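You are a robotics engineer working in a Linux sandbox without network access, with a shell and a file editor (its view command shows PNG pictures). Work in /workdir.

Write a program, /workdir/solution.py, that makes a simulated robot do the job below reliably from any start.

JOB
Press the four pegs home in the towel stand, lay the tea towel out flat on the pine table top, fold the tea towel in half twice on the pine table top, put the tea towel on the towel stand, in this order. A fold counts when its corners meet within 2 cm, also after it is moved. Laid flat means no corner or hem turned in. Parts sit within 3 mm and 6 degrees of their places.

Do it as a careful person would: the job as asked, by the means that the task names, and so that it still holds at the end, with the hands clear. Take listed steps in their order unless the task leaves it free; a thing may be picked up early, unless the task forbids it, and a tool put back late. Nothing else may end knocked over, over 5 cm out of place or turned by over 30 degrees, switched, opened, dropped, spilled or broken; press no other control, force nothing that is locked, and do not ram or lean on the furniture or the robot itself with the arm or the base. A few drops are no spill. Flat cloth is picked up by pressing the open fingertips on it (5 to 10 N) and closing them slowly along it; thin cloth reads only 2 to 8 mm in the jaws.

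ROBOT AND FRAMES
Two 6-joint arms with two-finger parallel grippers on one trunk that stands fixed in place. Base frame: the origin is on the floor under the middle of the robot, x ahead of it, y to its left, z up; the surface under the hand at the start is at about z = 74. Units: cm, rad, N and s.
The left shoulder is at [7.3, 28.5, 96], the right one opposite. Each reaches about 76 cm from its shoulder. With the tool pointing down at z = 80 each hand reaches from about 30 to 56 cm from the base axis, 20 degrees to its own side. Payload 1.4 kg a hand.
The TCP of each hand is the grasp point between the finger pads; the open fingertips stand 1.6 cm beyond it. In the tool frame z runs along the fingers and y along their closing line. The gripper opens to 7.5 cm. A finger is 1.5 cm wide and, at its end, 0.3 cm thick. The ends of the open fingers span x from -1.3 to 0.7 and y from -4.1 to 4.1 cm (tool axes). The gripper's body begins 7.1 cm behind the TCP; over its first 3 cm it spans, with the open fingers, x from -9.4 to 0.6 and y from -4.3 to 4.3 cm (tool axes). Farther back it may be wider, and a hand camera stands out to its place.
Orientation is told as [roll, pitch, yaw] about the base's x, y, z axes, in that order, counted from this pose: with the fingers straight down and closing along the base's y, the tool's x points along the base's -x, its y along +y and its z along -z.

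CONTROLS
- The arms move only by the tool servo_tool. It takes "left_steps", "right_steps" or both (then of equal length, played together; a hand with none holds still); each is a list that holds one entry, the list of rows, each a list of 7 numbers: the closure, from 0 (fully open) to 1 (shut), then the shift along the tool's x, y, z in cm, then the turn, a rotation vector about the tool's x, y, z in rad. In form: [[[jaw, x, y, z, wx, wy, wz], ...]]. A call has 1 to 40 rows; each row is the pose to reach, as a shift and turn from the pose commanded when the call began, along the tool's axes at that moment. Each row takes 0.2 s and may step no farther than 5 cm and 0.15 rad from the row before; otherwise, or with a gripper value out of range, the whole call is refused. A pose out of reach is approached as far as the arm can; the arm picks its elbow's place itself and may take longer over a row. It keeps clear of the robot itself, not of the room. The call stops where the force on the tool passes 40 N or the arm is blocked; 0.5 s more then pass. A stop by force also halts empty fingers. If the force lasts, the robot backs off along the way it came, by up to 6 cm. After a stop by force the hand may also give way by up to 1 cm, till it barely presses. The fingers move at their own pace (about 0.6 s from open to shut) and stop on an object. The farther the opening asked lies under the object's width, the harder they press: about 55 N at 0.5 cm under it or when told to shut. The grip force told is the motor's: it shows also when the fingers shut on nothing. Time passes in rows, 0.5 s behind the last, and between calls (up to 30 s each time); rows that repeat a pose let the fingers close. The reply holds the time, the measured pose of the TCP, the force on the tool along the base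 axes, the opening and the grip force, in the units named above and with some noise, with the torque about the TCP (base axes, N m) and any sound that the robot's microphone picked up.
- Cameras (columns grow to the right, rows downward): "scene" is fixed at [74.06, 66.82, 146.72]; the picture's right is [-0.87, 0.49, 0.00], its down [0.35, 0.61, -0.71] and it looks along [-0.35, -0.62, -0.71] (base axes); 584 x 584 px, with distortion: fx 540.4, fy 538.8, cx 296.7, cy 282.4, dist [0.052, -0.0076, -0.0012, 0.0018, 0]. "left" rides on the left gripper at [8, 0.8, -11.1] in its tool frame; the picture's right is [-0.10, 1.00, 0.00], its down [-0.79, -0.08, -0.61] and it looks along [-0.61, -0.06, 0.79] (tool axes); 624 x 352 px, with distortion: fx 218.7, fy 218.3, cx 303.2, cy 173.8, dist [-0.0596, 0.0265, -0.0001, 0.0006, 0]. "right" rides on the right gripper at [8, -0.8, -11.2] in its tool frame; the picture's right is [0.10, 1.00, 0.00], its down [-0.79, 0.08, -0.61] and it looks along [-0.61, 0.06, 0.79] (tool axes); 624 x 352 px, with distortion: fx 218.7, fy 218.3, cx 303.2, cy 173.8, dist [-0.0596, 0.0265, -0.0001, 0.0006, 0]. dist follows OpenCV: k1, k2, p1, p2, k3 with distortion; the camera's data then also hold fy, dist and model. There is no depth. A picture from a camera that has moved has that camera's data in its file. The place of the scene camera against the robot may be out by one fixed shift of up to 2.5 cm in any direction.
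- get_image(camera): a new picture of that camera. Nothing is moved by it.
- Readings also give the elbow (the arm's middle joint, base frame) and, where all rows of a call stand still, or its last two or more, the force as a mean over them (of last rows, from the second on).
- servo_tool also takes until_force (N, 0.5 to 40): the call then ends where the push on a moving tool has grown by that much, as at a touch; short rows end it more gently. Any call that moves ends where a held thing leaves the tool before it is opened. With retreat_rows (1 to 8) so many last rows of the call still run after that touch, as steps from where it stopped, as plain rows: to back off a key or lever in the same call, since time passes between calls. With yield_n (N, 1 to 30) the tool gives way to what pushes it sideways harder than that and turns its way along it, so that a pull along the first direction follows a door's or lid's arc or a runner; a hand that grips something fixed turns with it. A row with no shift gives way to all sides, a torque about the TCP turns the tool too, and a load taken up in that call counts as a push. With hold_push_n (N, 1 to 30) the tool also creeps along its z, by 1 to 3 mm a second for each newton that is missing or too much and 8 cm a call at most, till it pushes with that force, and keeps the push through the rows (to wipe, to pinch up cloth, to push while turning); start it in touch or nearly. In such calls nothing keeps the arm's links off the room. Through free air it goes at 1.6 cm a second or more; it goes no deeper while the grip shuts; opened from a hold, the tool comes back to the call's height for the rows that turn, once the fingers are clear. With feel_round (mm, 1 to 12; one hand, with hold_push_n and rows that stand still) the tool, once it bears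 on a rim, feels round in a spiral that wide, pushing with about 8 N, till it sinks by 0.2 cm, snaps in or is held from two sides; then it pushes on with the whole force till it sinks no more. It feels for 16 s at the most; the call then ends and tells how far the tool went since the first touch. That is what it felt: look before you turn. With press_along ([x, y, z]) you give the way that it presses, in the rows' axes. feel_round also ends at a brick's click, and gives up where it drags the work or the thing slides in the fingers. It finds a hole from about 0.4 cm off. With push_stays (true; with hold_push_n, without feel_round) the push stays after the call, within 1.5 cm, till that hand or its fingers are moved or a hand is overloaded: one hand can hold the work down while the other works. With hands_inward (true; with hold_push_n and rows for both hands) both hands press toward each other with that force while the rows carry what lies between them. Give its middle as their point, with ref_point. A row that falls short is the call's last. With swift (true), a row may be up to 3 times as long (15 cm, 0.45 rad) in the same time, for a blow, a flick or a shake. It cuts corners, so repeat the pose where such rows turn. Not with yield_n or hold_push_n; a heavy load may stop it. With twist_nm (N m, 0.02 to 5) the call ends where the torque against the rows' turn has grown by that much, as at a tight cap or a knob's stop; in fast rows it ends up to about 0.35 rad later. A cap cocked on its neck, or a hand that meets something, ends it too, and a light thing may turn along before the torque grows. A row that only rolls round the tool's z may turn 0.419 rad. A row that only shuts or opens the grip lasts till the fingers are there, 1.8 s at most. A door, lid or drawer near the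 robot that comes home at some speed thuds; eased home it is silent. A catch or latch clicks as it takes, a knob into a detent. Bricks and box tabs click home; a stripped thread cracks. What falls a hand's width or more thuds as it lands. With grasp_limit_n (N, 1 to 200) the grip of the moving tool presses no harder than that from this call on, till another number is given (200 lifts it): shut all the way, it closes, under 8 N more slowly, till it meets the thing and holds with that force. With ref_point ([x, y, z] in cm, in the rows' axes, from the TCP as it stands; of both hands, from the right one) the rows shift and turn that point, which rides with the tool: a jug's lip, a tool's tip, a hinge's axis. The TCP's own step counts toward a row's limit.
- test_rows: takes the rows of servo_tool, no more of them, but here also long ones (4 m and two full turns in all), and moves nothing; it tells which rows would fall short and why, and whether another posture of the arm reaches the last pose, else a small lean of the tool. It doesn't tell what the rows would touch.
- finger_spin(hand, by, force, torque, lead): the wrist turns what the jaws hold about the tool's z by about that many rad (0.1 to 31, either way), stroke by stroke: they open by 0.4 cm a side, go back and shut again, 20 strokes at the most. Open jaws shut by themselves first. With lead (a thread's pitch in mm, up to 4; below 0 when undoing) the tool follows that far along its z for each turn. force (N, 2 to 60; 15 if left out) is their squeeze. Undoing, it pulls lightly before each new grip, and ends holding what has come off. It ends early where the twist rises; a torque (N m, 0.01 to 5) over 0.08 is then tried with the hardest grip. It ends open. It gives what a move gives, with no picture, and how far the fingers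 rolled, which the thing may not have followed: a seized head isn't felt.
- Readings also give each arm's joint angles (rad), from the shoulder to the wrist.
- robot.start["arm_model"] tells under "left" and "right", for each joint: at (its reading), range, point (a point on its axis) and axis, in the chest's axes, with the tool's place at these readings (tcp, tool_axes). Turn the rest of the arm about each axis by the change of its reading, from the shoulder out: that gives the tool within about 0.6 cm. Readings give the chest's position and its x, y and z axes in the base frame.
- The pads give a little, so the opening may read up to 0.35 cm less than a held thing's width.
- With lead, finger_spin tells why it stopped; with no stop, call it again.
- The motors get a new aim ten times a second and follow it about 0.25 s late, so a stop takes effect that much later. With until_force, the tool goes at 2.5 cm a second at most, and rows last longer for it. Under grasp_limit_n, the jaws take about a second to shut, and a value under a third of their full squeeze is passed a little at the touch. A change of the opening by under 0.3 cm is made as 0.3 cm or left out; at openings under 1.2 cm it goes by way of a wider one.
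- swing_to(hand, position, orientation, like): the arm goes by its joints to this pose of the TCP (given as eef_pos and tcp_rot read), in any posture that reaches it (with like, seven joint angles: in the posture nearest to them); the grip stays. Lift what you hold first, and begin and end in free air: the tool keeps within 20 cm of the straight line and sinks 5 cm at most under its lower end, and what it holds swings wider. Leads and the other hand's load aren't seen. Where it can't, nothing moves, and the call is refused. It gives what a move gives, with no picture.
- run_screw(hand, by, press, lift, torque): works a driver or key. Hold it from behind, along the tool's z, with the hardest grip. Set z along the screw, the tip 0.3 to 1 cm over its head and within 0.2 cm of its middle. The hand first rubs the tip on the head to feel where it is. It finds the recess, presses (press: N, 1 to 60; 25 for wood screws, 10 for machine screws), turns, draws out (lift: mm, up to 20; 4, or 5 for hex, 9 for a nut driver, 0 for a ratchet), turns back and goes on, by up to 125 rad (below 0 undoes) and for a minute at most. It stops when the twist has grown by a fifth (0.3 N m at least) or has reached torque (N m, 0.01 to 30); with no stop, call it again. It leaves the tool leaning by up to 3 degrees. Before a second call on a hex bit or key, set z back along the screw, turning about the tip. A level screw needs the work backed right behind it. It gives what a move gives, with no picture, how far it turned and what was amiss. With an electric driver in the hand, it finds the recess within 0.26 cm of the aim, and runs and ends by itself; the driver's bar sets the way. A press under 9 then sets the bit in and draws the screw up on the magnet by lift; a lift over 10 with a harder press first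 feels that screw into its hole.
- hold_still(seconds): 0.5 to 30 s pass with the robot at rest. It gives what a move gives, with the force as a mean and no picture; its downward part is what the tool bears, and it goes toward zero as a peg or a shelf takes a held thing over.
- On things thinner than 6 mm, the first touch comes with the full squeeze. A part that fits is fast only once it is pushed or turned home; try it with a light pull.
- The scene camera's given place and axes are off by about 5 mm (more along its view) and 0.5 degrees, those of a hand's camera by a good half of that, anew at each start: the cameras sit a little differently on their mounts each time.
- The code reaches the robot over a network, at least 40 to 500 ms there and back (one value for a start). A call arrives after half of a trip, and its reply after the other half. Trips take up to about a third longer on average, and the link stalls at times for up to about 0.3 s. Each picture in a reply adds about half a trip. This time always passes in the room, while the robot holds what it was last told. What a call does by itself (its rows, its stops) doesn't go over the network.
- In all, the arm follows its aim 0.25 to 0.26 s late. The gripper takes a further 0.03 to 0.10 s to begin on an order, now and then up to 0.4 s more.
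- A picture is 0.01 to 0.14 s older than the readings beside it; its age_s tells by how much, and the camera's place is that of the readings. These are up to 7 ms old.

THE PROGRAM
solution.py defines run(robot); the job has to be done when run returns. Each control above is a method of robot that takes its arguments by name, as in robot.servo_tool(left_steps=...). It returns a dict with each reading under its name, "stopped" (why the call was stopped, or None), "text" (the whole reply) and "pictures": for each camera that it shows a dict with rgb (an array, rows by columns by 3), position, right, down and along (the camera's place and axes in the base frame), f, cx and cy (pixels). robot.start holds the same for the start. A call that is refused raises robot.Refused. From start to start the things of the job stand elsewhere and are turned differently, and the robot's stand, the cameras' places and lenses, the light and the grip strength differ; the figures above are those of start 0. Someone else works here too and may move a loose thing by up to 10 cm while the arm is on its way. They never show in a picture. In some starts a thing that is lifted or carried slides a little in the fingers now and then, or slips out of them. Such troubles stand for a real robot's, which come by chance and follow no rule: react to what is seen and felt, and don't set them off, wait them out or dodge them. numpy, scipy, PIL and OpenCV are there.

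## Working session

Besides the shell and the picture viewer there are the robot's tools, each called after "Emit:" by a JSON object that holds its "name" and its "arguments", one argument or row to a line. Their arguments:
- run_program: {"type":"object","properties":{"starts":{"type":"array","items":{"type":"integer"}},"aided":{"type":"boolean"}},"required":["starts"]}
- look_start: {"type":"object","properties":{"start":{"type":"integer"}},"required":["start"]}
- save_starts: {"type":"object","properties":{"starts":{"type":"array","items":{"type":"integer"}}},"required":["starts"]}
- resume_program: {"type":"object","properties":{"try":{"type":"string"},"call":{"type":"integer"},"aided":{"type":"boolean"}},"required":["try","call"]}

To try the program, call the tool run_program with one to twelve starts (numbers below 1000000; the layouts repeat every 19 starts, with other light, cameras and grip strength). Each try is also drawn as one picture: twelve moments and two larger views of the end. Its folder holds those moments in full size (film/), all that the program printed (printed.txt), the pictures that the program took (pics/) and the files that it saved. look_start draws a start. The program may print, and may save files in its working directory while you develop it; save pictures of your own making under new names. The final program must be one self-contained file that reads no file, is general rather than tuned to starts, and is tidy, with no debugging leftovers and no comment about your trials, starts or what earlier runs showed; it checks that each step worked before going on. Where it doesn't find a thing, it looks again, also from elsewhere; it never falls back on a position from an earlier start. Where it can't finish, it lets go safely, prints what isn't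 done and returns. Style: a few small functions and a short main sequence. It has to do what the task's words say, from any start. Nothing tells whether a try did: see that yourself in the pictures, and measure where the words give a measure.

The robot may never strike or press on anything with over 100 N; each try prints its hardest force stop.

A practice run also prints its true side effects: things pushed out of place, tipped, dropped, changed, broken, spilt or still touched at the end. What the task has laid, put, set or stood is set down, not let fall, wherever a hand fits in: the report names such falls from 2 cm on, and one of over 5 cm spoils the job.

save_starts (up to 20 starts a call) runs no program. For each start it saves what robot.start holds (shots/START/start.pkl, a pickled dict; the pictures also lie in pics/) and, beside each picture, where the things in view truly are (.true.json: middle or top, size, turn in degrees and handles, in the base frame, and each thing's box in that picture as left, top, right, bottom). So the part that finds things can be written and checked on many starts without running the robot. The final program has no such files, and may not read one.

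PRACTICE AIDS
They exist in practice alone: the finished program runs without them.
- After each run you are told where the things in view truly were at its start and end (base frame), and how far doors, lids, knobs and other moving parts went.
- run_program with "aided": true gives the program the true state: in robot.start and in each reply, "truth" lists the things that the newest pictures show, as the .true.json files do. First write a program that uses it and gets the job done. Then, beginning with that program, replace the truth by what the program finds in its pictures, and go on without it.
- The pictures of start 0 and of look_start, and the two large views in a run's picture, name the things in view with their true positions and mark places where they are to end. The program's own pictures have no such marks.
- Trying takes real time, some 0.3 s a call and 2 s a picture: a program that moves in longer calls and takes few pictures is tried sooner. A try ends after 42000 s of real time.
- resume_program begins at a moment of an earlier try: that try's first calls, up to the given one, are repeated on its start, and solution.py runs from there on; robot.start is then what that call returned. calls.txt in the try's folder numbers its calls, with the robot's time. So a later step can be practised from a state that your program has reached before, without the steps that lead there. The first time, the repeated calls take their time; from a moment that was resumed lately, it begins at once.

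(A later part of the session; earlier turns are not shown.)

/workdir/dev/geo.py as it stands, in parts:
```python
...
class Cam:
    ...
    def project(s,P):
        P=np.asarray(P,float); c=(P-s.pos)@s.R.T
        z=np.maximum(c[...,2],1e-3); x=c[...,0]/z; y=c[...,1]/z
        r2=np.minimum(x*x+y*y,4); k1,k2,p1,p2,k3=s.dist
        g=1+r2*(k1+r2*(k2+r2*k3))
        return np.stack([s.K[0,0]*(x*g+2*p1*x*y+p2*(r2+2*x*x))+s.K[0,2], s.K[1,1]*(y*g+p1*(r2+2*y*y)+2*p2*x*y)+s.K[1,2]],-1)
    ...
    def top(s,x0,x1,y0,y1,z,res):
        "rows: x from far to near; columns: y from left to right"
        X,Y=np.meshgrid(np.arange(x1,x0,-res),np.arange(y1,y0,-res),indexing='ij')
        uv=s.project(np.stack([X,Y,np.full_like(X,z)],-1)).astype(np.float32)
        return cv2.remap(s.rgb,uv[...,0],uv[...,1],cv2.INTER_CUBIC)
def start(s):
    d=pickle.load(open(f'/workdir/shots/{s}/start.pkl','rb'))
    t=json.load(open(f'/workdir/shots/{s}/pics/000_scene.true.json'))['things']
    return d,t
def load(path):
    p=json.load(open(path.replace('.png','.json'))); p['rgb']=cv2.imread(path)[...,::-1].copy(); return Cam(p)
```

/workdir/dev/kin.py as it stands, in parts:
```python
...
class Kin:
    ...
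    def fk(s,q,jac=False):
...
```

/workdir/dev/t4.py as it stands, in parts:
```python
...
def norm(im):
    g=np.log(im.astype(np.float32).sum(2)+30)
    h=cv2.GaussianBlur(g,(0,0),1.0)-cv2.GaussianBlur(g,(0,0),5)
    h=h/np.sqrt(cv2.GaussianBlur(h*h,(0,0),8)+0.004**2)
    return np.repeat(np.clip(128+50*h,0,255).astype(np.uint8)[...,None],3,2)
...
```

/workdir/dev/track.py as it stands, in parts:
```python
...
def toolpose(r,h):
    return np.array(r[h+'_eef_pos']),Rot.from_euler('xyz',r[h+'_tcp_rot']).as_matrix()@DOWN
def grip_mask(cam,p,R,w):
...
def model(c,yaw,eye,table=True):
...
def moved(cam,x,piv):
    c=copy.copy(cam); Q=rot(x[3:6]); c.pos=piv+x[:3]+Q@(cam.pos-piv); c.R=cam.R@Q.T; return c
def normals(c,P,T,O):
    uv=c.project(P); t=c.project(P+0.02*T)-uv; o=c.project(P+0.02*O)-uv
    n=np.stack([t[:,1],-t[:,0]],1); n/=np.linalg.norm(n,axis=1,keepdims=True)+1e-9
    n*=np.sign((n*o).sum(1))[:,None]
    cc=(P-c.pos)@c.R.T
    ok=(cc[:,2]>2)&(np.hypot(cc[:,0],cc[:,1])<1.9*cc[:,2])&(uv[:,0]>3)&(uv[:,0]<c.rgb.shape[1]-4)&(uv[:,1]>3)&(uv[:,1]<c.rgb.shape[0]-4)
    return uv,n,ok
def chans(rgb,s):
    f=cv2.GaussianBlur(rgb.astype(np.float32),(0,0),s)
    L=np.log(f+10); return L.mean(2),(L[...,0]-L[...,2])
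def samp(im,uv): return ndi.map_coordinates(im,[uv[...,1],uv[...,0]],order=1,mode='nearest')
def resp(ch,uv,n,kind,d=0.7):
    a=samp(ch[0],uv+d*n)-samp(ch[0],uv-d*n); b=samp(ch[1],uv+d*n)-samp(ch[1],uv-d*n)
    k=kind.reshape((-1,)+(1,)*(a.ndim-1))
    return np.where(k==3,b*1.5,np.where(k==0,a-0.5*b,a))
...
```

View /workdir/view/fit13.png

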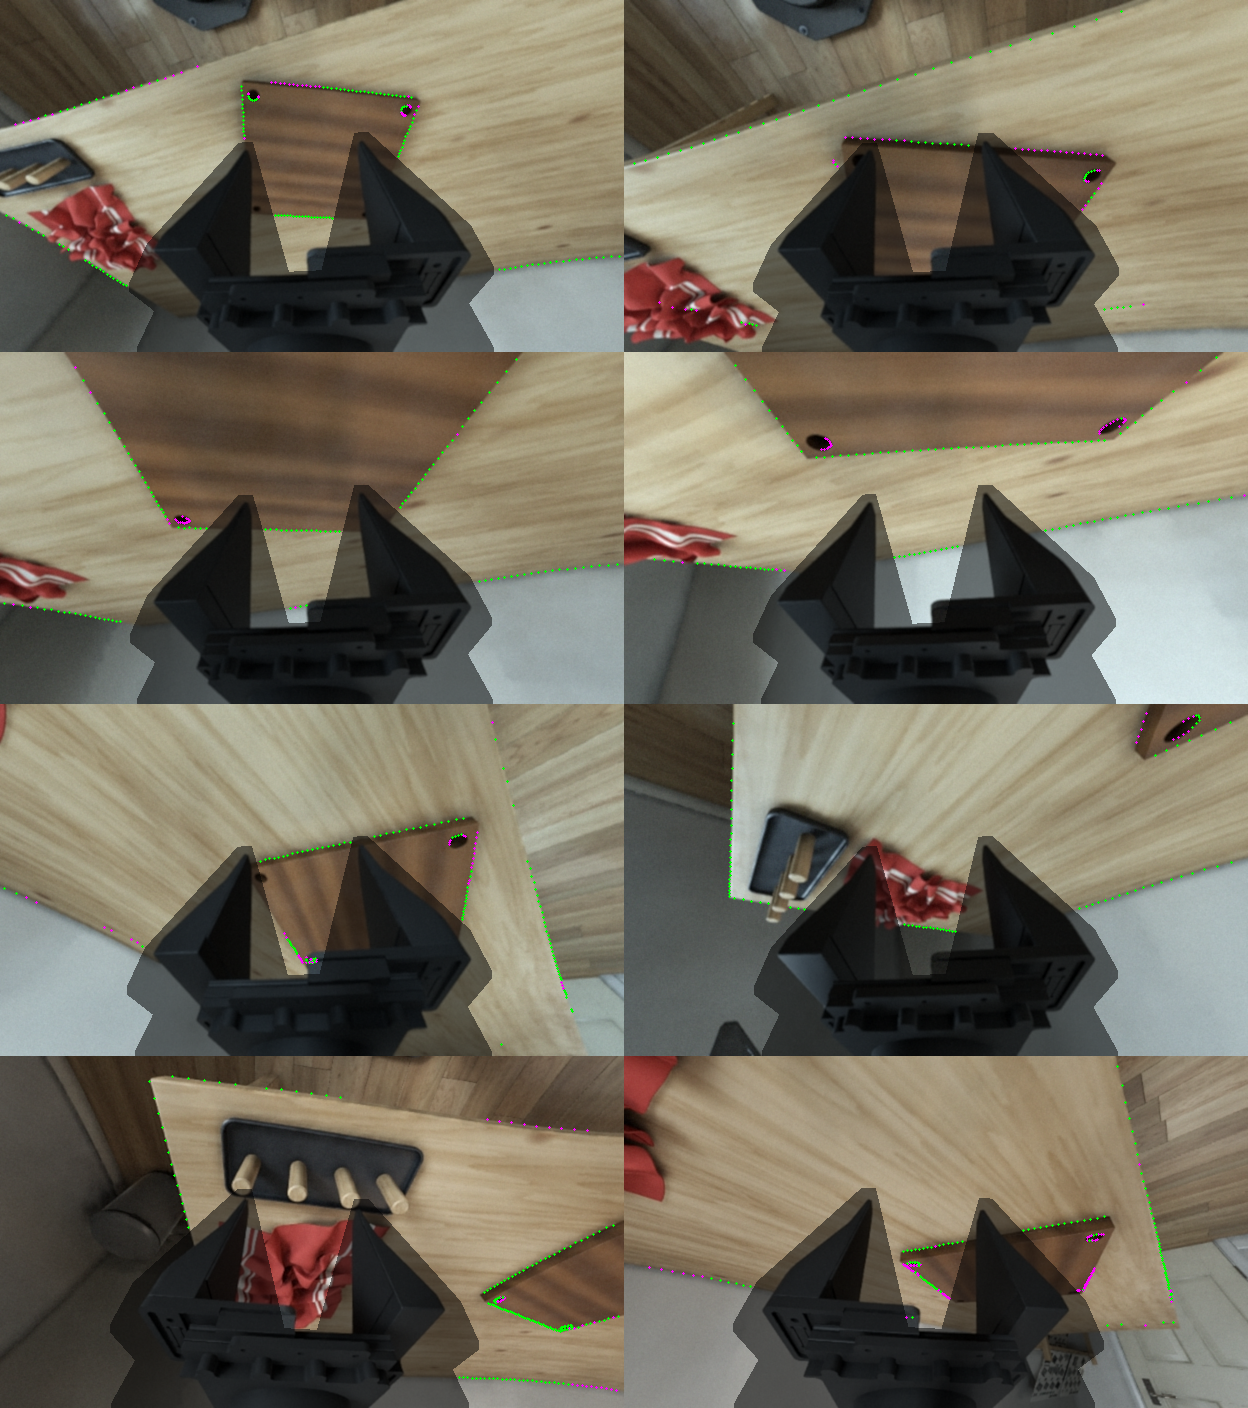

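```bash
cd /workdir; cat > dev/t6.py <<'EOF'
from track import *
import track,sys
np.set_printoptions(precision=2,suppress=True,linewidth=200)
s=int(sys.argv[1])
L=pickle.load(open(f'../runs/003_start{s}/log.pkl','rb')); F=pickle.load(open(f'fit{s}.pkl','rb'))
st=L['start']; K={h:Kin(st['arm_model'][h],np.array(st['chest position'])) for h in ('left','right')}
# refit from the median tool-frame error, with the stand's pose refined
med={h:np.median([toolpose(f['r'],h)[1].T@f['x'][3:] for f in F if f['h']==h],0) for h in K}
def modelp(g,eye):
    track.HR=g[3]; P,T,O,kind=model(g[:2],g[2],eye)
    c=np.r_[g[:2],75.7]; k=kind==1
    ctr=P[k]-g[3]*O[k]; P[k]=c+(ctr-c)*g[4]/12.3+g[3]*O[k]
    return P,T,O,kind
g=np.r_[F[0]['T']['centre'][:2],np.radians(F[0]['T']['yaw']),1.0,12.3]
V=[]
for l in L['log']:
    h=l['h']; p,R=toolpose(l['r'],h); cam=Cam(l['pic']); m=grip_mask(cam,p,R,l['r'][h+'_gripper_width']).astype(np.float32)
    V.append(dict(h=h,p=p,R=R,cam=cam,m=m,ch=chans(cam.rgb,0.7),x=np.r_[0,0,0,R@med[h]],q=np.array(l['r'][h+'_joint angles'])))
def match(v,rad):
    P,T,O,kind=modelp(g,v['cam'].pos); uv,n,ok=normals(moved(v['cam'],v['x'],v['p']),P,T,O)
    ok&=~((kind==2)&(abs(P[:,0]-30)<.01)&(v['cam'].pos[0]<30.5))
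    s=np.arange(-rad,rad+.01,0.25); U=uv[:,None]+s[:,None]*n[:,None]
    r=resp(v['ch'],U,n[:,None],kind); r[samp(v['m'],U)>0.1]=0
    k=r.argmax(1); ok&=(r.max(1)>0.03)&(k>0)&(k<len(s)-1)&(samp(v['m'],uv)<0.1)
    v.update(ok=ok,tg=U[np.arange(len(U)),k][ok],n=n[ok],kind=kind[ok])
def res(v,x,P): return ((moved(v['cam'],x,v['p']).project(P[v['ok']])-v['tg'])*v['n']).sum(1)
for it,rad in enumerate((10,6,4,3,2,2,2,2)):
    for v in V:
        match(v,rad); P=modelp(g,v['cam'].pos)[0]
        o=least_squares(lambda x:np.r_[res(v,x,P),x[:3]/1,(x[3:]-v['R']@med[v['h']])/0.03],v['x'],loss='cauchy',f_scale=rad/5); v['x']=o.x; v['H']=o.jac.T@o.jac; v['res']=o.fun[:-6]
    if it>=2:
        g0=g.copy(); Js=[];rs=[]
        for v in V:
            P=modelp(g,v['cam'].pos)[0]; r=res(v,v['x'],P); w=1/np.sqrt(1+(r/0.5)**2)
            A=np.array([(res(v,v['x']+e*1e-4,P)-r)/1e-4 for e in np.eye(6)]).T*w[:,None]
            B=np.array([(res(v,v['x'],modelp(g+e*1e-4,v['cam'].pos)[0])-r)/1e-4 for e in np.eye(5)]).T*w[:,None]
            Pj=np.eye(len(r))-A@np.linalg.solve(A.T@A+np.diag([1,1,1,1e3,1e3,1e3]),A.T); Js.append(Pj@B); rs.append(Pj@(r*w))
        J=np.vstack(Js); g=g-np.linalg.solve(J.T@J+np.diag([1e4,1e4,0,0,0]),J.T@np.concatenate(rs))
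print(g,np.degrees(g[2]))
for v in V:
    print(v['h'][0],v['q'][[0,1,3,4,5,6]],'dp',v['x'][:3],'dr',np.degrees(v['x'][3:]),'tool',np.degrees(v['R'].T@v['x'][3:]),(abs(v['res'])<.7).sum(),len(v['res']),'sd %.2f'%np.sqrt(np.diag(np.linalg.inv(v['H'])))[:3].max())
pickle.dump(dict(K=K,V=[{k:v[k] for k in ('h','p','R','x','q','H')} for v in V]),open(f'fitb{s}.pkl','wb'))
EOF
cd dev; time (python3 t6.py 13 > o13.txt & python3 t6.py 4 > o4.txt; wait); head -1 o13.txt; cat o4.txt
cat > t7.py <<'EOF'
from track import *
np.set_printoptions(precision=2,suppress=True,linewidth=200)
for s in (4,13):
  D=pickle.load(open(f'fitb{s}.pkl','rb'))
  for h in ('left','right'):
    V=[v for v in D['V'] if v['h']==h]; k=D['K'][h]
    for name in ('tool','joints','joints+tool','joints+tool+sag'):
        A=[];b=[];W=[]
        for v in V:
            p,R,J=k.fk(v['q'],True); T=np.zeros((6,6)); T[:3,:3]=R; T[3:,3:]=R
            lever=J[2,1:4]/30
            M=np.hstack([T*('tool' in name),J*('joints' in name),J[:,1:4]*lever*('sag' in name)])
            C=np.linalg.inv(v['H'])*0.5+np.diag([.05]*3+[.002]*3)**2
            A.append(M);b.append(v['x']);W.append(np.linalg.cholesky(np.linalg.inv(C)).T)
        sd=np.r_[[1]*3,[.05]*3,[.05]*6,[.05]*3]
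        o=least_squares(lambda z:np.r_[np.concatenate([w@(a@z-y) for a,y,w in zip(A,b,W)]),z/sd],np.zeros(15),loss='cauchy',f_scale=2); z=o.x
        r=np.array([a@z-y for a,y in zip(A,b)]); r[:,3:]=np.degrees(r[:,3:])
        print(s,h,name,'cost %.0f'%o.cost,'medres',np.median(abs(r),0),'t',z[:3],'r',np.degrees(z[3:6]),'q',np.degrees(z[6:12]),'sag',np.degrees(z[12:]))
EOF
python3 t7.py
```

```text
[51.14 26.82 -1.93  0.8  12.26] -110.58916720344223
[52.16 24.22 -2.02  0.86 12.23] -115.84302614281621
l [0.2  0.26 1.53 1.35 1.57 0.  ] dp [-0.04  0.17  0.17] dr [-2.03 -0.55  3.23] tool [ 1.87 -0.93 -3.24] 153 183 sd 0.11
l [0.17 0.56 1.17 1.5  1.57 0.  ] dp [0.11 0.09 0.06] dr [-1.95 -0.86  3.43] tool [ 2.07 -1.18 -3.27] 173 215 sd 0.08
l [0.19 0.34 1.84 0.97 1.57 0.  ] dp [-0.09  0.26  0.18] dr [-2.08 -0.54  3.28] tool [ 1.94 -0.93 -3.28] 148 160 sd 0.06
l [0.21 0.36 2.06 0.72 1.57 0.  ] dp [-0.16  0.24  0.24] dr [-2.15 -0.54  3.25] tool [ 1.99 -0.98 -3.25] 103 106 sd 0.06
l [0.2  0.15 2.34 0.3  1.58 0.  ] dp [-0.32  0.24  0.26] dr [-2.77 -0.42  2.15] tool [ 1.75 -0.94 -2.91] 155 162 sd 0.05
l [ 0.18  0.1   2.5  -0.06  1.57  0.  ] dp [-0.34  0.24  0.29] dr [-3.05 -0.4   1.28] tool [ 1.69 -0.94 -2.71] 216 227 sd 0.04
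l [ 0.15  0.41  1.56  0.91  1.57 -0.  ] dp [-0.13  0.14  0.26] dr [-2.6  -0.4   2.46] tool [ 1.79 -0.79 -3.02] 184 198 sd 0.05
l [0.15 0.73 1.39 1.02 1.57 0.  ] dp [-0.03  0.34  0.19] dr [-2.19 -0.62  3.22] tool [ 2.06 -0.94 -3.24] 146 166 sd 0.03
l [ 0.13  0.69  1.47  0.64  1.57 -0.  ] dp [-0.15  0.29  0.19] dr [-2.73 -0.31  2.  ] tool [ 1.85 -0.64 -2.78] 154 154 sd 0.08
l [-0.13  0.66  1.57  0.38  1.57 -0.  ] dp [ 0.55  0.2  -0.11] dr [-2.87 -1.23  1.67] tool [ 1.75 -0.85 -2.96] 126 128 sd 0.56
l [0.35 0.77 1.41 0.44 1.57 0.01] dp [-0.2   0.6   0.16] dr [-2.79  0.52  1.62] tool [ 1.6  -0.45 -2.82] 160 161 sd 0.05
l [0.25 0.83 1.32 0.37 1.57 0.  ] dp [-0.29  0.49  0.14] dr [-2.89  0.24  1.34] tool [ 1.56 -0.48 -2.75] 171 174 sd 0.04
l [-0.04  0.77  1.45  0.32  1.57  0.  ] dp [-0.33  0.44  0.23] dr [-3.   -0.69  1.51] tool [ 1.64 -0.56 -2.96] 158 162 sd 0.44
l [0.42 0.74 1.03 1.27 1.57 0.71] dp [-0.02  0.27  0.19] dr [-1.88  0.22  3.15] tool [ 1.5   0.55 -3.3 ] 226 247 sd 0.04
l [0.48 0.66 1.36 0.95 1.55 1.46] dp [-0.61  0.73 -0.75] dr [-0.8  -0.68  2.1 ] tool [ 1.01 -0.07 -2.12] 124 162 sd 0.16
l [-0.16  0.56  1.35  1.15  1.58 -0.71] dp [-0.01  0.26  0.16] dr [-2.33 -1.06  2.79] tool [ 1.25 -1.95 -2.99] 204 222 sd 0.06
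l [-0.23  0.46  1.68  0.83  1.59 -1.45] dp [-1.44  0.8   0.39] dr [-3.59 -7.08  2.74] tool [-5.4  -5.27 -3.67] 80 103 sd 0.09
l [0.35 0.67 1.45 0.5  1.51 1.49] dp [-0.21  0.49  0.29] dr [-2.4  0.6  1.9] tool [ 0.53  1.13 -2.86] 171 171 sd 0.06
l [0.19 0.22 1.99 0.64 1.75 0.52] dp [-0.19  0.22  0.3 ] dr [-2.92 -0.65  2.13] tool [ 2.07  0.41 -3.01] 190 228 sd 0.06
l [ 0.15  0.21  2.    0.63  1.4  -0.52] dp [-0.24  0.27  0.32] dr [-2.61 -0.1   2.32] tool [ 1.03 -1.73 -2.86] 206 251 sd 0.04
l [ 0.63  0.64  1.43  0.89  1.57 -0.  ] dp [ 0.07  0.32 -0.21] dr [-2.12  0.7   2.5 ] tool [ 1.63 -0.71 -2.84] 102 109 sd 0.07
l [0.77 0.72 1.32 0.66 1.57 0.  ] dp [ 0.06  0.61 -0.29] dr [-1.99  1.41  1.85] tool [ 1.42 -0.37 -2.69] 106 114 sd 0.08
l [0.67 0.61 1.61 0.49 1.53 1.47] dp [-0.41  0.25  0.03] dr [-1.45  0.95  1.91] tool [ 0.34  0.75 -2.44] 137 148 sd 0.11
r [-0.    0.24  1.67  1.23  1.56 -0.01] dp [ 1.4   0.04 -1.07] dr [ 2.54 -1.31  2.9 ] tool [-2.53 -1.3  -2.92] 173 225 sd 0.26
r [ 0.    0.32  1.89  0.93  1.56 -0.01] dp [ 1.03  0.33 -0.78] dr [ 2.26 -1.51  2.55] tool [-2.25 -1.51 -2.56] 158 192 sd 0.28
r [0.64 0.43 1.3  1.41 1.57 0.  ] dp [ 0.05  0.19 -0.2 ] dr [ 1.5  -0.15  1.81] tool [-1.12 -1.   -1.81] 101 135 sd 0.72
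r [0.81 0.81 0.8  1.52 1.57 0.  ] dp [-2.65  1.06  0.06] dr [ 0.99 -0.28  1.52] tool [-0.5  -0.91 -1.51] 52 57 sd 0.70
r [0.81 0.83 1.2  1.11 1.57 0.  ] dp [ 0.02  0.03 -0.5 ] dr [1.26 0.05 1.71] tool [-0.92 -0.88 -1.71] 28 28 sd 0.96
r [0.83 0.91 1.11 0.94 1.57 0.  ] dp [ 0.47 -0.62 -0.18] dr [0.75 0.15 1.9 ] tool [-0.93 -0.45 -1.77] 120 127 sd 0.97
r [0.89 0.86 1.   0.93 1.57 0.  ] dp [ 0.34 -0.17 -0.69] dr [ 0.99 -0.44  2.06] tool [-0.95 -1.04 -1.85] 148 179 sd 0.07
r [0.95 0.85 0.98 0.8  1.57 0.  ] dp [ 0.07 -0.24 -0.4 ] dr [ 0.23 -0.45  2.59] tool [-1.05 -0.44 -2.38] 230 251 sd 0.05
r [0.66 0.69 1.56 0.56 1.57 0.  ] dp [ 0.13 -0.01 -0.4 ] dr [ 0.68 -0.65  2.3 ] tool [-0.9  -0.93 -2.12] 200 249 sd 0.07
r [0.66 0.53 1.92 0.1  1.57 0.  ] dp [ 0.21 -0.05 -0.31] dr [ 0.12 -1.04  2.45] tool [-0.94 -0.9  -2.33] 246 309 sd 0.10
r [ 0.6   0.82  1.35  0.45  1.57 -0.  ] dp [-0.18 -0.19 -0.16] dr [ 0.17 -0.81  2.31] tool [-0.89 -0.76 -2.15] 233 284 sd 0.06
r [ 0.66  0.72  1.26  0.66  1.6  -0.72] dp [ 0.32 -0.17 -0.4 ] dr [ 0.64 -0.57  2.75] tool [-0.51 -1.66 -2.3 ] 191 243 sd 0.06
r [ 0.6   0.61  1.57  0.45  1.62 -1.48] dp [ 0.25  0.11 -0.16] dr [ 0.41 -0.54  3.11] tool [ 0.66 -1.62 -2.66] 158 190 sd 0.11
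r [ 0.67  0.63  1.22  1.11  1.59 -0.72] dp [ 0.51 -0.38 -0.3 ] dr [ 1.42 -0.12  2.73] tool [-0.45 -1.76 -2.49] 113 117 sd 0.33
r [0.54 0.65 1.21 1.12 1.56 0.71] dp [ 0.13 -0.07 -0.24] dr [ 1.38 -0.28  2.83] tool [-1.73  0.28 -2.62] 180 220 sd 0.12
r [ 0.61  0.5   1.6   0.74  1.4  -0.51] dp [ 0.72 -1.25  0.42] dr [ 0.96 -0.28  2.15] tool [-0.85 -0.99 -1.98] 91 91 sd 0.54
r [0.65 0.49 1.61 0.74 1.75 0.51] dp [-0.14 -0.07 -0.29] dr [ 0.9  -0.06  2.36] tool [-1.64 -0.16 -1.91] 198 226 sd 0.11
4 left tool cost 226 medres [0.1  0.06 0.09 0.18 0.21 0.15] t [ 0.1   0.27 -0.24] r [ 1.78 -0.76 -2.96] q [0. 0. 0. 0. 0. 0.] sag [0. 0. 0.]
4 left joints cost 233 medres [0.15 0.15 0.21 0.18 0.21 0.16] t [0. 0. 0.] r [0. 0. 0.] q [-1.33 -1.05  1.31 -0.94 -2.08  1.77] sag [0. 0. 0.]
4 left joints+tool cost 142 medres [0.04 0.08 0.07 0.1  0.18 0.15] t [ 0.07  0.28 -0.52] r [ 0.13 -0.44 -1.18] q [-0.87 -0.12  0.86 -1.04 -1.86  0.99] sag [0. 0. 0.]
4 left joints+tool+sag cost 125 medres [0.05 0.08 0.04 0.11 0.08 0.16] t [ 0.01  0.28 -0.36] r [ 0.2  -0.33 -1.2 ] q [-0.84 -1.28  1.75 -1.08 -1.79  1.  ] sag [-0.58  0.75 -0.73]
4 right tool cost 213 medres [0.18 0.18 0.17 0.3  0.32 0.36] t [ 0.13 -0.19  0.37] r [-0.9  -0.94 -2.17] q [0. 0. 0. 0. 0. 0.] sag [0. 0. 0.]
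4 right joints cost 163 medres [0.21 0.1  0.2  0.24 0.18 0.35] t [0. 0. 0.] r [0. 0. 0.] q [-0.34 -0.27  1.56 -2.19 -1.19 -2.49] sag [0. 0. 0.]
4 right joints+tool cost 151 medres [0.17 0.13 0.11 0.29 0.1  0.34] t [ 0.24 -0.14 -0.25] r [ 0.35 -0.4  -1.2 ] q [-0.34  0.54  0.47 -1.5  -1.41 -1.31] sag [0. 0. 0.]
4 right joints+tool+sag cost 142 medres [0.16 0.16 0.16 0.23 0.13 0.35] t [ 0.18 -0.14 -0.07] r [ 0.34 -0.17 -1.19] q [-0.33 -0.69  1.95 -1.97 -1.45 -1.3 ] sag [-0.48  0.97 -1.49]
13 left tool cost 304 medres [0.16 0.15 0.16 0.24 0.27 0.16] t [ 0.02 -0.01 -0.18] r [-1.73  1.28  3.18] q [0. 0. 0. 0. 0. 0.] sag [0. 0. 0.]
13 left joints cost 236 medres [0.31 0.17 0.05 0.24 0.2  0.2 ] t [0. 0. 0.] r [0. 0. 0.] q [ 1.11  0.86 -1.65  2.09  1.93 -2.12] sag [0. 0. 0.]
13 left joints+tool cost 196 medres [0.16 0.09 0.11 0.15 0.23 0.16] t [-0.27 -0.25 -0.45] r [ 0.02 -0.06  1.35] q [ 0.67  1.02 -0.72  1.06  1.89 -1.18] sag [0. 0. 0.]
13 left joints+tool+sag cost 192 medres [0.16 0.09 0.12 0.13 0.12 0.16] t [-0.36 -0.31 -0.35] r [0.1  0.01 1.41] q [ 0.61  0.43 -0.35  1.04  1.96 -1.19] sag [-0.21  0.1  -0.48]
13 right tool cost 221 medres [0.2  0.19 0.27 0.41 0.23 0.35] t [ 0.37 -0.12 -0.07] r [ 0.22 -1.06 -1.6 ] q [0. 0. 0. 0. 0. 0.] sag [0. 0. 0.]
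13 right joints cost 199 medres [0.17 0.3  0.21 0.17 0.23 0.35] t [0. 0. 0.] r [0. 0. 0.] q [-0.21 -1.45  2.72 -2.45 -0.26 -1.95] sag [0. 0. 0.]
13 right joints+tool cost 179 medres [0.18 0.27 0.19 0.19 0.22 0.37] t [ 0.32  0.13 -0.43] r [ 0.03 -0.08 -1.07] q [-0.39 -0.48  1.89 -2.58 -0.29 -0.98] sag [0. 0. 0.]
13 right joints+tool+sag cost 163 medres [0.24 0.29 0.21 0.09 0.18 0.4 ] t [ 0.41  0.15 -0.05] r [ 0.16 -0.15 -1.14] q [-0.49 -2.43  3.92 -2.11 -0.45 -1.03] sag [-1.17  2.73 -2.48]
real	0m15.765s
user	0m30.362s
sys	0m0.626s
```

```bash
cd /workdir
cat > dev/xlib.py <<'EOF'
import numpy as np, pickle, time, os, sys, cv2
from scipy.spatial.transform import Rotation as Rot
np.set_printoptions(precision=2,suppress=True,linewidth=200)
DOWN = np.diag([-1.0, 1.0, -1.0])
def rot(v): return Rot.from_rotvec(np.asarray(v,float)).as_matrix()
def vec(R): return Rot.from_matrix(R).as_rotvec()
def aim(head,tilt,spin=0):
    return rot([0,0,np.radians(head)])@rot([0,-np.radians(tilt),0])@DOWN@rot([0,0,np.radians(spin)])
BASE={'left':np.array([6,30.]),'right':np.array([6,-30.])}
def radial(h,p):
    d=np.array(p[:2])-BASE[h]; return np.degrees(np.arctan2(d[1],d[0]))
def posture(h,p,R):
    w=np.asarray(p,float)-16.55*R[:,2]-4.4*R[:,0]
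    d=w[:2]-BASE[h]; u=np.r_[d/np.linalg.norm(d),0]; n=np.array([-u[1],u[0],0])
    z=R[:,2]-n*(R[:,2]@n); z/=np.linalg.norm(z)
    e=w-7.4*z-np.r_[BASE[h],96]-2*u
    x=np.cross(n,z)
    return 51.45-np.linalg.norm(e), np.arctan2(-x@R[:,1],x@R[:,0])
class X:
    def __init__(s,robot,E):
        s.robot=robot; s.r=dict(robot.start); s.E={h:np.radians(E[h]) for h in E}; s.n=0
        s.cmd={h:s.read(h) for h in BASE}; s.jaw={h:0. if s.r[h+'_gripper_width']>7 else 1. for h in BASE}; s.t0=time.time()
        s.goal={h:s.true(h) for h in BASE}
    def read(s,h): return np.array(s.r[h+'_eef_pos']),Rot.from_euler('xyz',s.r[h+'_tcp_rot']).as_matrix()@DOWN
    def err(s,h,p,R): return rot(rot([0,0,-posture(h,p,R)[1]])@s.E[h])
    def true(s,h):
        p,R=s.read(h); return p,R@s.err(h,p,R)
    def tip(s,h):
        p,R=s.true(h); return p+1.6*R[:,2]
    def call(s,paths,quiet=False,**kw):
        "paths: hand -> list of (tip,R,jaw), true frame"
        n=max(len(v) for v in paths.values())
        for a in range(0,n,40):
            args={}; last={}
            for h,v in paths.items():
                v=(v+[v[-1]]*(n-len(v)))[a:a+40]; p0,R0=s.cmd[h]; rows=[]
                for tip,R,j in v:
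                    p=np.asarray(tip,float)-1.6*R[:,2]; Rr=R@s.err(h,p,R).T
                    rows.append([float(j),*(R0.T@(p-p0)),*vec(R0.T@Rr)])
                args[h+'_steps']=[rows]; last[h]=(p,Rr); s.jaw[h]=float(j)
            t=time.time(); r=s.robot.servo_tool(**args,**kw); s.r.update(r)
            extra={k:v for k,v in r.items() if k not in s.robot.start and 'joints allow' not in k and 'mean force' not in k}
            for h in paths:
                s.cmd[h]=last[h]
                e=s.read(h)[0]-last[h][0]
                if r['stopped'] or 'hold_push_n' in kw or 'until_force' in kw or np.linalg.norm(e)>1.5: s.cmd[h]=s.read(h)
                if not quiet: print(f"{r['clock']:6.1f} {h[0]} tip",s.tip(h),'err',e,'F',np.array(r.get(h+'_mean force',r[h+'_wrist_force'])),'w',r[h+'_gripper_width'],r[h+'_finger_force'],r['stopped'] or '',extra or '',f'[{time.time()-t:.0f}s]')
            if r['stopped']: break
        return r
    def now(s,h):
        p,Rr=s.cmd[h]; R=Rr@s.err(h,p,Rr); return p+1.6*R[:,2],R
    def go(s,step=3,hold=1,jaw=None,kw={},**t):
        "t: hand -> (tip,R) or list of them"
        t={h:(v if isinstance(v,list) else [v]) for h,v in t.items()}
        cur={h:s.now(h) for h in t}; paths={h:[] for h in t}
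        for i in range(max(len(v) for v in t.values())):
            nx={h:(np.array(v[min(i,len(v)-1)][0],float),v[min(i,len(v)-1)][1]) for h,v in t.items()}
            n=max(max(int(np.linalg.norm(nx[h][0]-cur[h][0])/step)+1,int(np.linalg.norm(vec(cur[h][1].T@nx[h][1]))/0.12)+1) for h in t)
            for h in t:
                (p0,R0),(p,R)=cur[h],nx[h]
                m=posture(h,p-1.6*R[:,2],R)
                if m[0]<0.3 or abs(m[1])>2: print('  !! reach',h,p,m)
                paths[h]+=[(p0+(p-p0)*k/n,R0@rot(vec(R0.T@R)*k/n),s.jaw[h] if jaw is None else jaw) for k in range(1,n+1)]
            cur=nx
        return s.call({h:v+[v[-1]]*hold for h,v in paths.items()},**kw)
    def grip(s,hands,jaws,**kw):
        return s.call({h:[(*s.now(h),j) for j in jaws] for h in hands},**kw)
    def snap(s,name,cams=('scene',)):
        for c in cams:
            g=s.robot.get_image(camera=c); p=g['pictures'][c]
            pickle.dump(dict(pic=p,r={k:v for k,v in s.r.items() if k!='pictures'},truth=g.get('truth')),open(f'{s.n:02d}_{name}_{c}.pkl','wb'))
            if c==cams[0]:
                T=[t for t in g.get('truth',[]) if t['name']=='tea towel']; s.truth=g.get('truth')
                if T: s.towel=T[0]; print('   SNAP',s.n,name,{k:v for k,v in T[0].items() if k not in('name','box','corners')})
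        s.n+=1
EOF
cat > dev/sheet.py <<'EOF'
import sys,glob,pickle,cv2,numpy as np,os
from geo import Cam
run=sorted(glob.glob('/workdir/runs/'+sys.argv[1]+'*'))[-1]; pats=sys.argv[2].split(','); mode=sys.argv[3] if len(sys.argv)>3 else 'crop'
fs=sorted({f for p in pats for f in glob.glob(f'{run}/{p}*.pkl')}); T=[]
for f in fs:
    c=Cam(pickle.load(open(f,'rb'))['pic'])
    if 'scene' in f:
        if mode=='top': im=c.top(28,88,-48,24,74.2,0.15)
        else:
            uv=c.project([[x,y,z] for x in (32,80) for y in (-46,12 if mode=='crop' else 50) for z in (74,92)]); a=np.clip(uv.min(0),0,584).astype(int); b=np.clip(uv.max(0),0,584).astype(int)
            im=c.rgb[a[1]:b[1],a[0]:b[0]]
    else: im=c.rgb[:300,120:500]
    k=min(480/im.shape[1],400/im.shape[0]); im=cv2.resize(im,None,fx=k,fy=k,interpolation=cv2.INTER_CUBIC)
    t=np.zeros((400,480,3),np.uint8); t[:im.shape[0],:im.shape[1]]=im[:400,:480]
    cv2.putText(t,os.path.basename(f)[:-4],(4,16),0,0.55,(0,90,255),2); T.append(t)
n=3 if len(T)<=9 and len(T)!=4 and len(T)!=8 else 4
if len(T)==4: n=2
while len(T)%n: T.append(T[0]*0)
cv2.imwrite('/workdir/view/a.png',np.vstack([np.hstack(T[i:i+n]) for i in range(0,len(T),n)])[...,::-1])
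EOF
cat > dev/x1.py <<'EOF'
def run(robot):
    x=X(robot,dict(left=[1.8,-0.8,-2.95],right=[-0.9,-0.95,-2.15]))
    L=aim(-50,32); R=aim(-15,10)
    a=np.array([45.8,-17.8,74.]); b=np.array([47.7,-38.8,74.]); up=np.array([0,0,1.])
    x.go(left=([40,-5,90],L),right=(b+12*up,R),jaw=0.55)
    x.go(left=(a+3*up,L),right=(b+3*up,R))
    x.snap('over',('scene','left','right'))
    for h,p,Q in (('left',a,L),('right',b,R)):
        x.go(**{h:(p-1*up,Q)},step=0.4,hold=0,kw=dict(until_force=6))
        x.grip([h],[0.55]*5,hold_push_n=7,press_along=list(Q.T@-up))
        x.snap('press',('scene',h))
        x.grip([h],list(np.linspace(0.58,1,10))+[1,1],hold_push_n=7,press_along=list(Q.T@-up))
        x.snap('pinch',('scene',h))
    x.go(left=(a+5*up,L),right=(b+5*up,R),step=1)
    x.snap('lift',('scene','left','right'))
    x.go(left=([50,-12,92],aim(-40,40)),right=([50,-36,92],aim(-10,40)),step=2)
    x.snap('up',('scene',))
    x.go(left=([55,-5,112],aim(-30,70)),right=([55,-34,112],aim(0,70)),step=2)
    x.snap('hang',('scene','left','right'))
EOF
cat dev/xlib.py dev/x1.py > solution.py
```

```text
(no output)
```

Emit:
{"name": "run_program", "arguments": {
  "starts": [4],
  "aided": true
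}}

```text
start 4: the program ran to its end; ended at 37 s after 29 calls; force stops 0; side effects: none; picture: runs/004_start4/film.png
truly, at the start (base frame, cm): towel stand middle [52.1, 24.2, 74.8], turned -116.0 degrees; pine peg middle [36.4, -20.9, 77.4], turned -86.0 degrees; pine peg middle [36.8, -26.1, 77.4], turned -86.0 degrees; pine peg middle [37.2, -31.3, 77.4], turned -86.0 degrees; pine peg middle [37.5, -36.5, 77.4], turned -86.0 degrees; tea towel middle [58.4, -30.1, 75.2], its own corners [[44.1, -16.2, 74.1], [46.0, -40.5, 74.1], [71.2, -42.8, 74.1], [70.9, -19.5, 74.1]], 48% lying open; pine table top top [69.5, 40.0, 74.0], turned -90.0 degrees; towel stand top [52.1, 24.2, 75.7], turned -116.0 degrees; peg tray middle [37.0, -28.7, 74.6], turned -86.0 degrees
truly, at the end (base frame, cm): towel stand middle [52.1, 24.2, 74.8], turned -116.0 degrees; pine peg middle [36.4, -20.9, 77.4], turned -86.0 degrees; pine peg middle [36.8, -26.1, 77.4], turned -86.0 degrees; pine peg middle [37.2, -31.3, 77.4], turned -86.0 degrees; pine peg middle [37.5, -36.5, 77.4], turned -86.0 degrees; tea towel middle [58.4, -30.1, 75.2], its own corners [[45.6, -16.3, 74.1], [46.0, -39.6, 74.1], [71.2, -42.8, 74.1], [70.9, -19.5, 74.1]], 47% lying open; pine table top top [69.5, 40.0, 74.0], turned -90.0 degrees; towel stand top [52.1, 24.2, 75.7], turned -116.0 degrees; peg tray middle [37.0, -28.7, 74.6], turned -86.0 degrees
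[44.1, -16.2, 74.1], [46.0, -40.5, 74.1], [71.2, -42.8, 74.1], [70.9, -19.5, 74.1]], 'lies_open': 0.48}
  14.6 l tip [ 48.1  -20.04  74.82] err [ 1.95 -2.03 -1.56] F [-2.81  3.22  5.33] w 0.0 40.4   [13s]
   SNAP 2 pinch {'centre': [58.5, -30.1, 75.2], 'top_z': 78.5, 'own_corners': [[46.7, -17.5, 74.1], [46.0, -40.5, 74.1], [71.2, -42.8, 74.1], [70.9, -19.5, 74.1]], 'lies_open': 0.46}
  16.6 r tip [ 48.02 -38.7   76.45] err [0.31 0.09 3.44] F [ 1.1  0.3 -0.3] w 3.34 0.1 stopped in row 5 (right hand): the force on the tool changed by as much as was asked; the commanded pose now lies on the row's line, as far along as the tool got {'stopped in row 5 (right hand)': "the force on the tool changed by as much as was asked; the commanded pose now lies on the row's line, as far along as the tool got"} [4s]
  18.2 r tip [ 48.02 -38.73  75.33] err [-0.01 -0.03 -1.12] F [-0.45  0.4   2.44] w 3.34 0.1   [4s]
   SNAP 3 press {'centre': [58.5, -30.2, 75.2], 'top_z': 78.5, 'own_corners': [[47.8, -17.7, 74.1], [46.0, -40.5, 74.1], [71.2, -42.8, 74.1], [70.9, -19.5, 74.1]], 'lies_open': 0.46}
  27.6 r tip [ 48.57 -38.85  74.01] err [ 0.53 -0.12 -1.32] F [-1.95  0.32  8.91] w 0.0 39.9   [21s]
   SNAP 4 pinch {'centre': [58.5, -30.2, 75.2], 'top_z': 78.5, 'own_corners': [[47.7, -17.6, 74.1], [46.8, -39.6, 74.1], [71.2, -42.8, 74.1], [70.9, -19.5, 74.1]], 'lies_open': 0.46}
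  30.2 l tip [ 45.79 -17.67  78.45] err [-0.    0.12 -0.55] F [  8.  -10.   -1.3] w 0.0 40.5   [4s]
  30.2 r tip [ 46.9  -38.46  76.32] err [-0.75  0.32 -2.68] F [-0.5 -0.2 -0.5] w 0.0 40.2   [4s]
   SNAP 5 lift {'centre': [58.4, -30.1, 75.2], 'top_z': 78.5, 'own_corners': [[45.6, -16.3, 74.1], [46.0, -39.6, 74.1], [71.2, -42.8, 74.1], [70.9, -19.5, 74.1]], 'lies_open': 0.47}
  33.4 l tip [ 50.08 -11.89  91.45] err [ 0.09  0.11 -0.55] F [ 1.2 -1.6  0.5] w 0.0 40.4   [1s]
  33.4 r tip [ 50.14 -36.2   92.14] err [ 0.14 -0.19  0.14] F [2.5 0.1 1.1] w 0.0 39.8   [1s]
   SNAP 6 up {'centre': [58.4, -30.1, 75.2], 'top_z': 78.5, 'own_corners': [[45.6, -16.3, 74.1], [46.0, -39.6, 74.1], [71.2, -42.8, 74.1], [70.9, -19.5, 74.1]], 'lies_open': 0.47}
  36.6 l tip [ 54.68  -5.28 111.44] err [-0.32 -0.28 -0.55] F [-0.1 -0.3  0.4] w 0.0 40.1   [2s]
  36.6 r tip [ 55.07 -34.1  111.79] err [ 0.07 -0.08 -0.2 ] F [4.2 0.  2.2] w 0.0 40.1   [2s]
   SNAP 7 hang {'centre': [58.4, -30.1, 75.2], 'top_z': 78.5, 'own_corners': [[45.6, -16.3, 74.1], [46.0, -39.6, 74.1], [71.2, -42.8, 74.1], [70.9, -19.5, 74.1]], 'lies_open': 0.47}
```

```bash
cd /workdir; cat $(ls -d runs/* | tail -1)/printed.txt; cd dev; python3 sheet.py 004 0
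```

```text
   2.6 l tip [40.07 -4.97 90.22] err [0.06 0.03 0.21] F [-0.1 -0.4  0.1] w 3.34 0.0   [1s]
   2.6 r tip [ 47.35 -38.68  86.12] err [-0.34  0.11  0.12] F [-7.9  1.7 -1. ] w 3.34 0.1   [1s]
   4.8 l tip [ 46.13 -18.04  77.71] err [ 0.33 -0.23  0.7 ] F [-2.   3.5  1.2] w 3.34 0.2   [1s]
   4.8 r tip [ 47.82 -38.74  77.25] err [0.12 0.05 0.25] F [0.6 0.6 3.3] w 3.34 0.0   [1s]
   SNAP 0 over {'centre': [58.4, -30.1, 75.2], 'top_z': 78.5, 'own_corners': [[44.1, -16.2, 74.1], [46.0, -40.5, 74.1], [71.2, -42.8, 74.1], [70.9, -19.5, 74.1]], 'lies_open': 0.48}
   6.5 l tip [ 46.03 -17.99  77.56] err [ 0.24 -0.18  4.55] F [ 7.2 -9.8 -1. ] w 3.34 0.0 stopped in row 2 (left hand): the force on the tool changed by as much as was asked; the commanded pose now lies on the row's line, as far along as the tool got {'stopped in row 2 (left hand)': "the force on the tool changed by as much as was asked; the commanded pose now lies on the row's line, as far along as the tool got"} [1s]
   8.2 l tip [ 46.05 -17.89  76.26] err [ 0.01  0.1  -1.3 ] F [ 3.51 -3.92  0.29] w 3.34 0.1   [2s]
   SNAP 1 press {'centre': [58.4, -30.1, 75.2], 'top_z': 78.5, 'own_corners': [[44.1, -16.2, 74.1], [46.0, -40.5, 74.1], [71.2, -42.8, 74.1], [70.9, -19.5, 74.1]], 'lies_open': 0.48}
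  14.6 l tip [ 48.1  -20.04  74.82] err [ 1.95 -2.03 -1.56] F [-2.81  3.22  5.33] w 0.0 40.4   [13s]
   SNAP 2 pinch {'centre': [58.5, -30.1, 75.2], 'top_z': 78.5, 'own_corners': [[46.7, -17.5, 74.1], [46.0, -40.5, 74.1], [71.2, -42.8, 74.1], [70.9, -19.5, 74.1]], 'lies_open': 0.46}
  16.6 r tip [ 48.02 -38.7   76.45] err [0.31 0.09 3.44] F [ 1.1  0.3 -0.3] w 3.34 0.1 stopped in row 5 (right hand): the force on the tool changed by as much as was asked; the commanded pose now lies on the row's line, as far along as the tool got {'stopped in row 5 (right hand)': "the force on the tool changed by as much as was asked; the commanded pose now lies on the row's line, as far along as the tool got"} [4s]
  18.2 r tip [ 48.02 -38.73  75.33] err [-0.01 -0.03 -1.12] F [-0.45  0.4   2.44] w 3.34 0.1   [4s]
   SNAP 3 press {'centre': [58.5, -30.2, 75.2], 'top_z': 78.5, 'own_corners': [[47.8, -17.7, 74.1], [46.0, -40.5, 74.1], [71.2, -42.8, 74.1], [70.9, -19.5, 74.1]], 'lies_open': 0.46}
  27.6 r tip [ 48.57 -38.85  74.01] err [ 0.53 -0.12 -1.32] F [-1.95  0.32  8.91] w 0.0 39.9   [21s]
   SNAP 4 pinch {'centre': [58.5, -30.2, 75.2], 'top_z': 78.5, 'own_corners': [[47.7, -17.6, 74.1], [46.8, -39.6, 74.1], [71.2, -42.8, 74.1], [70.9, -19.5, 74.1]], 'lies_open': 0.46}
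  30.2 l tip [ 45.79 -17.67  78.45] err [-0.    0.12 -0.55] F [  8.  -10.   -1.3] w 0.0 40.5   [4s]
  30.2 r tip [ 46.9  -38.46  76.32] err [-0.75  0.32 -2.68] F [-0.5 -0.2 -0.5] w 0.0 40.2   [4s]
   SNAP 5 lift {'centre': [58.4, -30.1, 75.2], 'top_z': 78.5, 'own_corners': [[45.6, -16.3, 74.1], [46.0, -39.6, 74.1], [71.2, -42.8, 74.1], [70.9, -19.5, 74.1]], 'lies_open': 0.47}
  33.4 l tip [ 50.08 -11.89  91.45] err [ 0.09  0.11 -0.55] F [ 1.2 -1.6  0.5] w 0.0 40.4   [1s]
  33.4 r tip [ 50.14 -36.2   92.14] err [ 0.14 -0.19  0.14] F [2.5 0.1 1.1] w 0.0 39.8   [1s]
   SNAP 6 up {'centre': [58.4, -30.1, 75.2], 'top_z': 78.5, 'own_corners': [[45.6, -16.3, 74.1], [46.0, -39.6, 74.1], [71.2, -42.8, 74.1], [70.9, -19.5, 74.1]], 'lies_open': 0.47}
  36.6 l tip [ 54.68  -5.28 111.44] err [-0.32 -0.28 -0.55] F [-0.1 -0.3  0.4] w 0.0 40.1   [2s]
  36.6 r tip [ 55.07 -34.1  111.79] err [ 0.07 -0.08 -0.2 ] F [4.2 0.  2.2] w 0.0 40.1   [2s]
   SNAP 7 hang {'centre': [58.4, -30.1, 75.2], 'top_z': 78.5, 'own_corners': [[45.6, -16.3, 74.1], [46.0, -39.6, 74.1], [71.2, -42.8, 74.1], [70.9, -19.5, 74.1]], 'lies_open': 0.47}
```

```bash
cd /workdir; cat > dev/x2.py <<'EOF'
def run(robot):
    x=X(robot,dict(left=[1.8,-0.8,-2.95],right=[-0.9,-0.95,-2.15]))
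    up=np.array([0,0,1.])
    for h,p,t in (('left',[40,-5,74],30),('right',[40,-8,74],0),('right',[62,-5,74],35)):
        p=np.array(p,float); Q=aim(radial(h,p),t)
        print(h,p,t)
        x.go(**{h:(p+12*up,Q)},jaw=0.55)
        for z in (2,1,0,-0.5,-1,-1.5,-2,-2.5,-1,0,2):
            x.go(**{h:(p+z*up,Q)},step=1,hold=2); x.cmd[h]=(p+z*up-1.6*Q[:,2],Q@x.err(h,p,Q).T)
        x.go(**{h:(p-0.5*up,Q)},step=1,hold=2)
        x.grip([h],[0.55]*10,hold_push_n=7,press_along=list(Q.T@-up))
        x.grip([h],[0.55]*3)
        x.go(**{h:(p+2*up,Q)},step=1,hold=2)
        x.go(**{h:(p+12*up,Q)})
        if h=='left': x.go(left=([35,30,95],aim(0,0)))
EOF
cat dev/xlib.py dev/x2.py > solution.py
```

```text
(no output)
```

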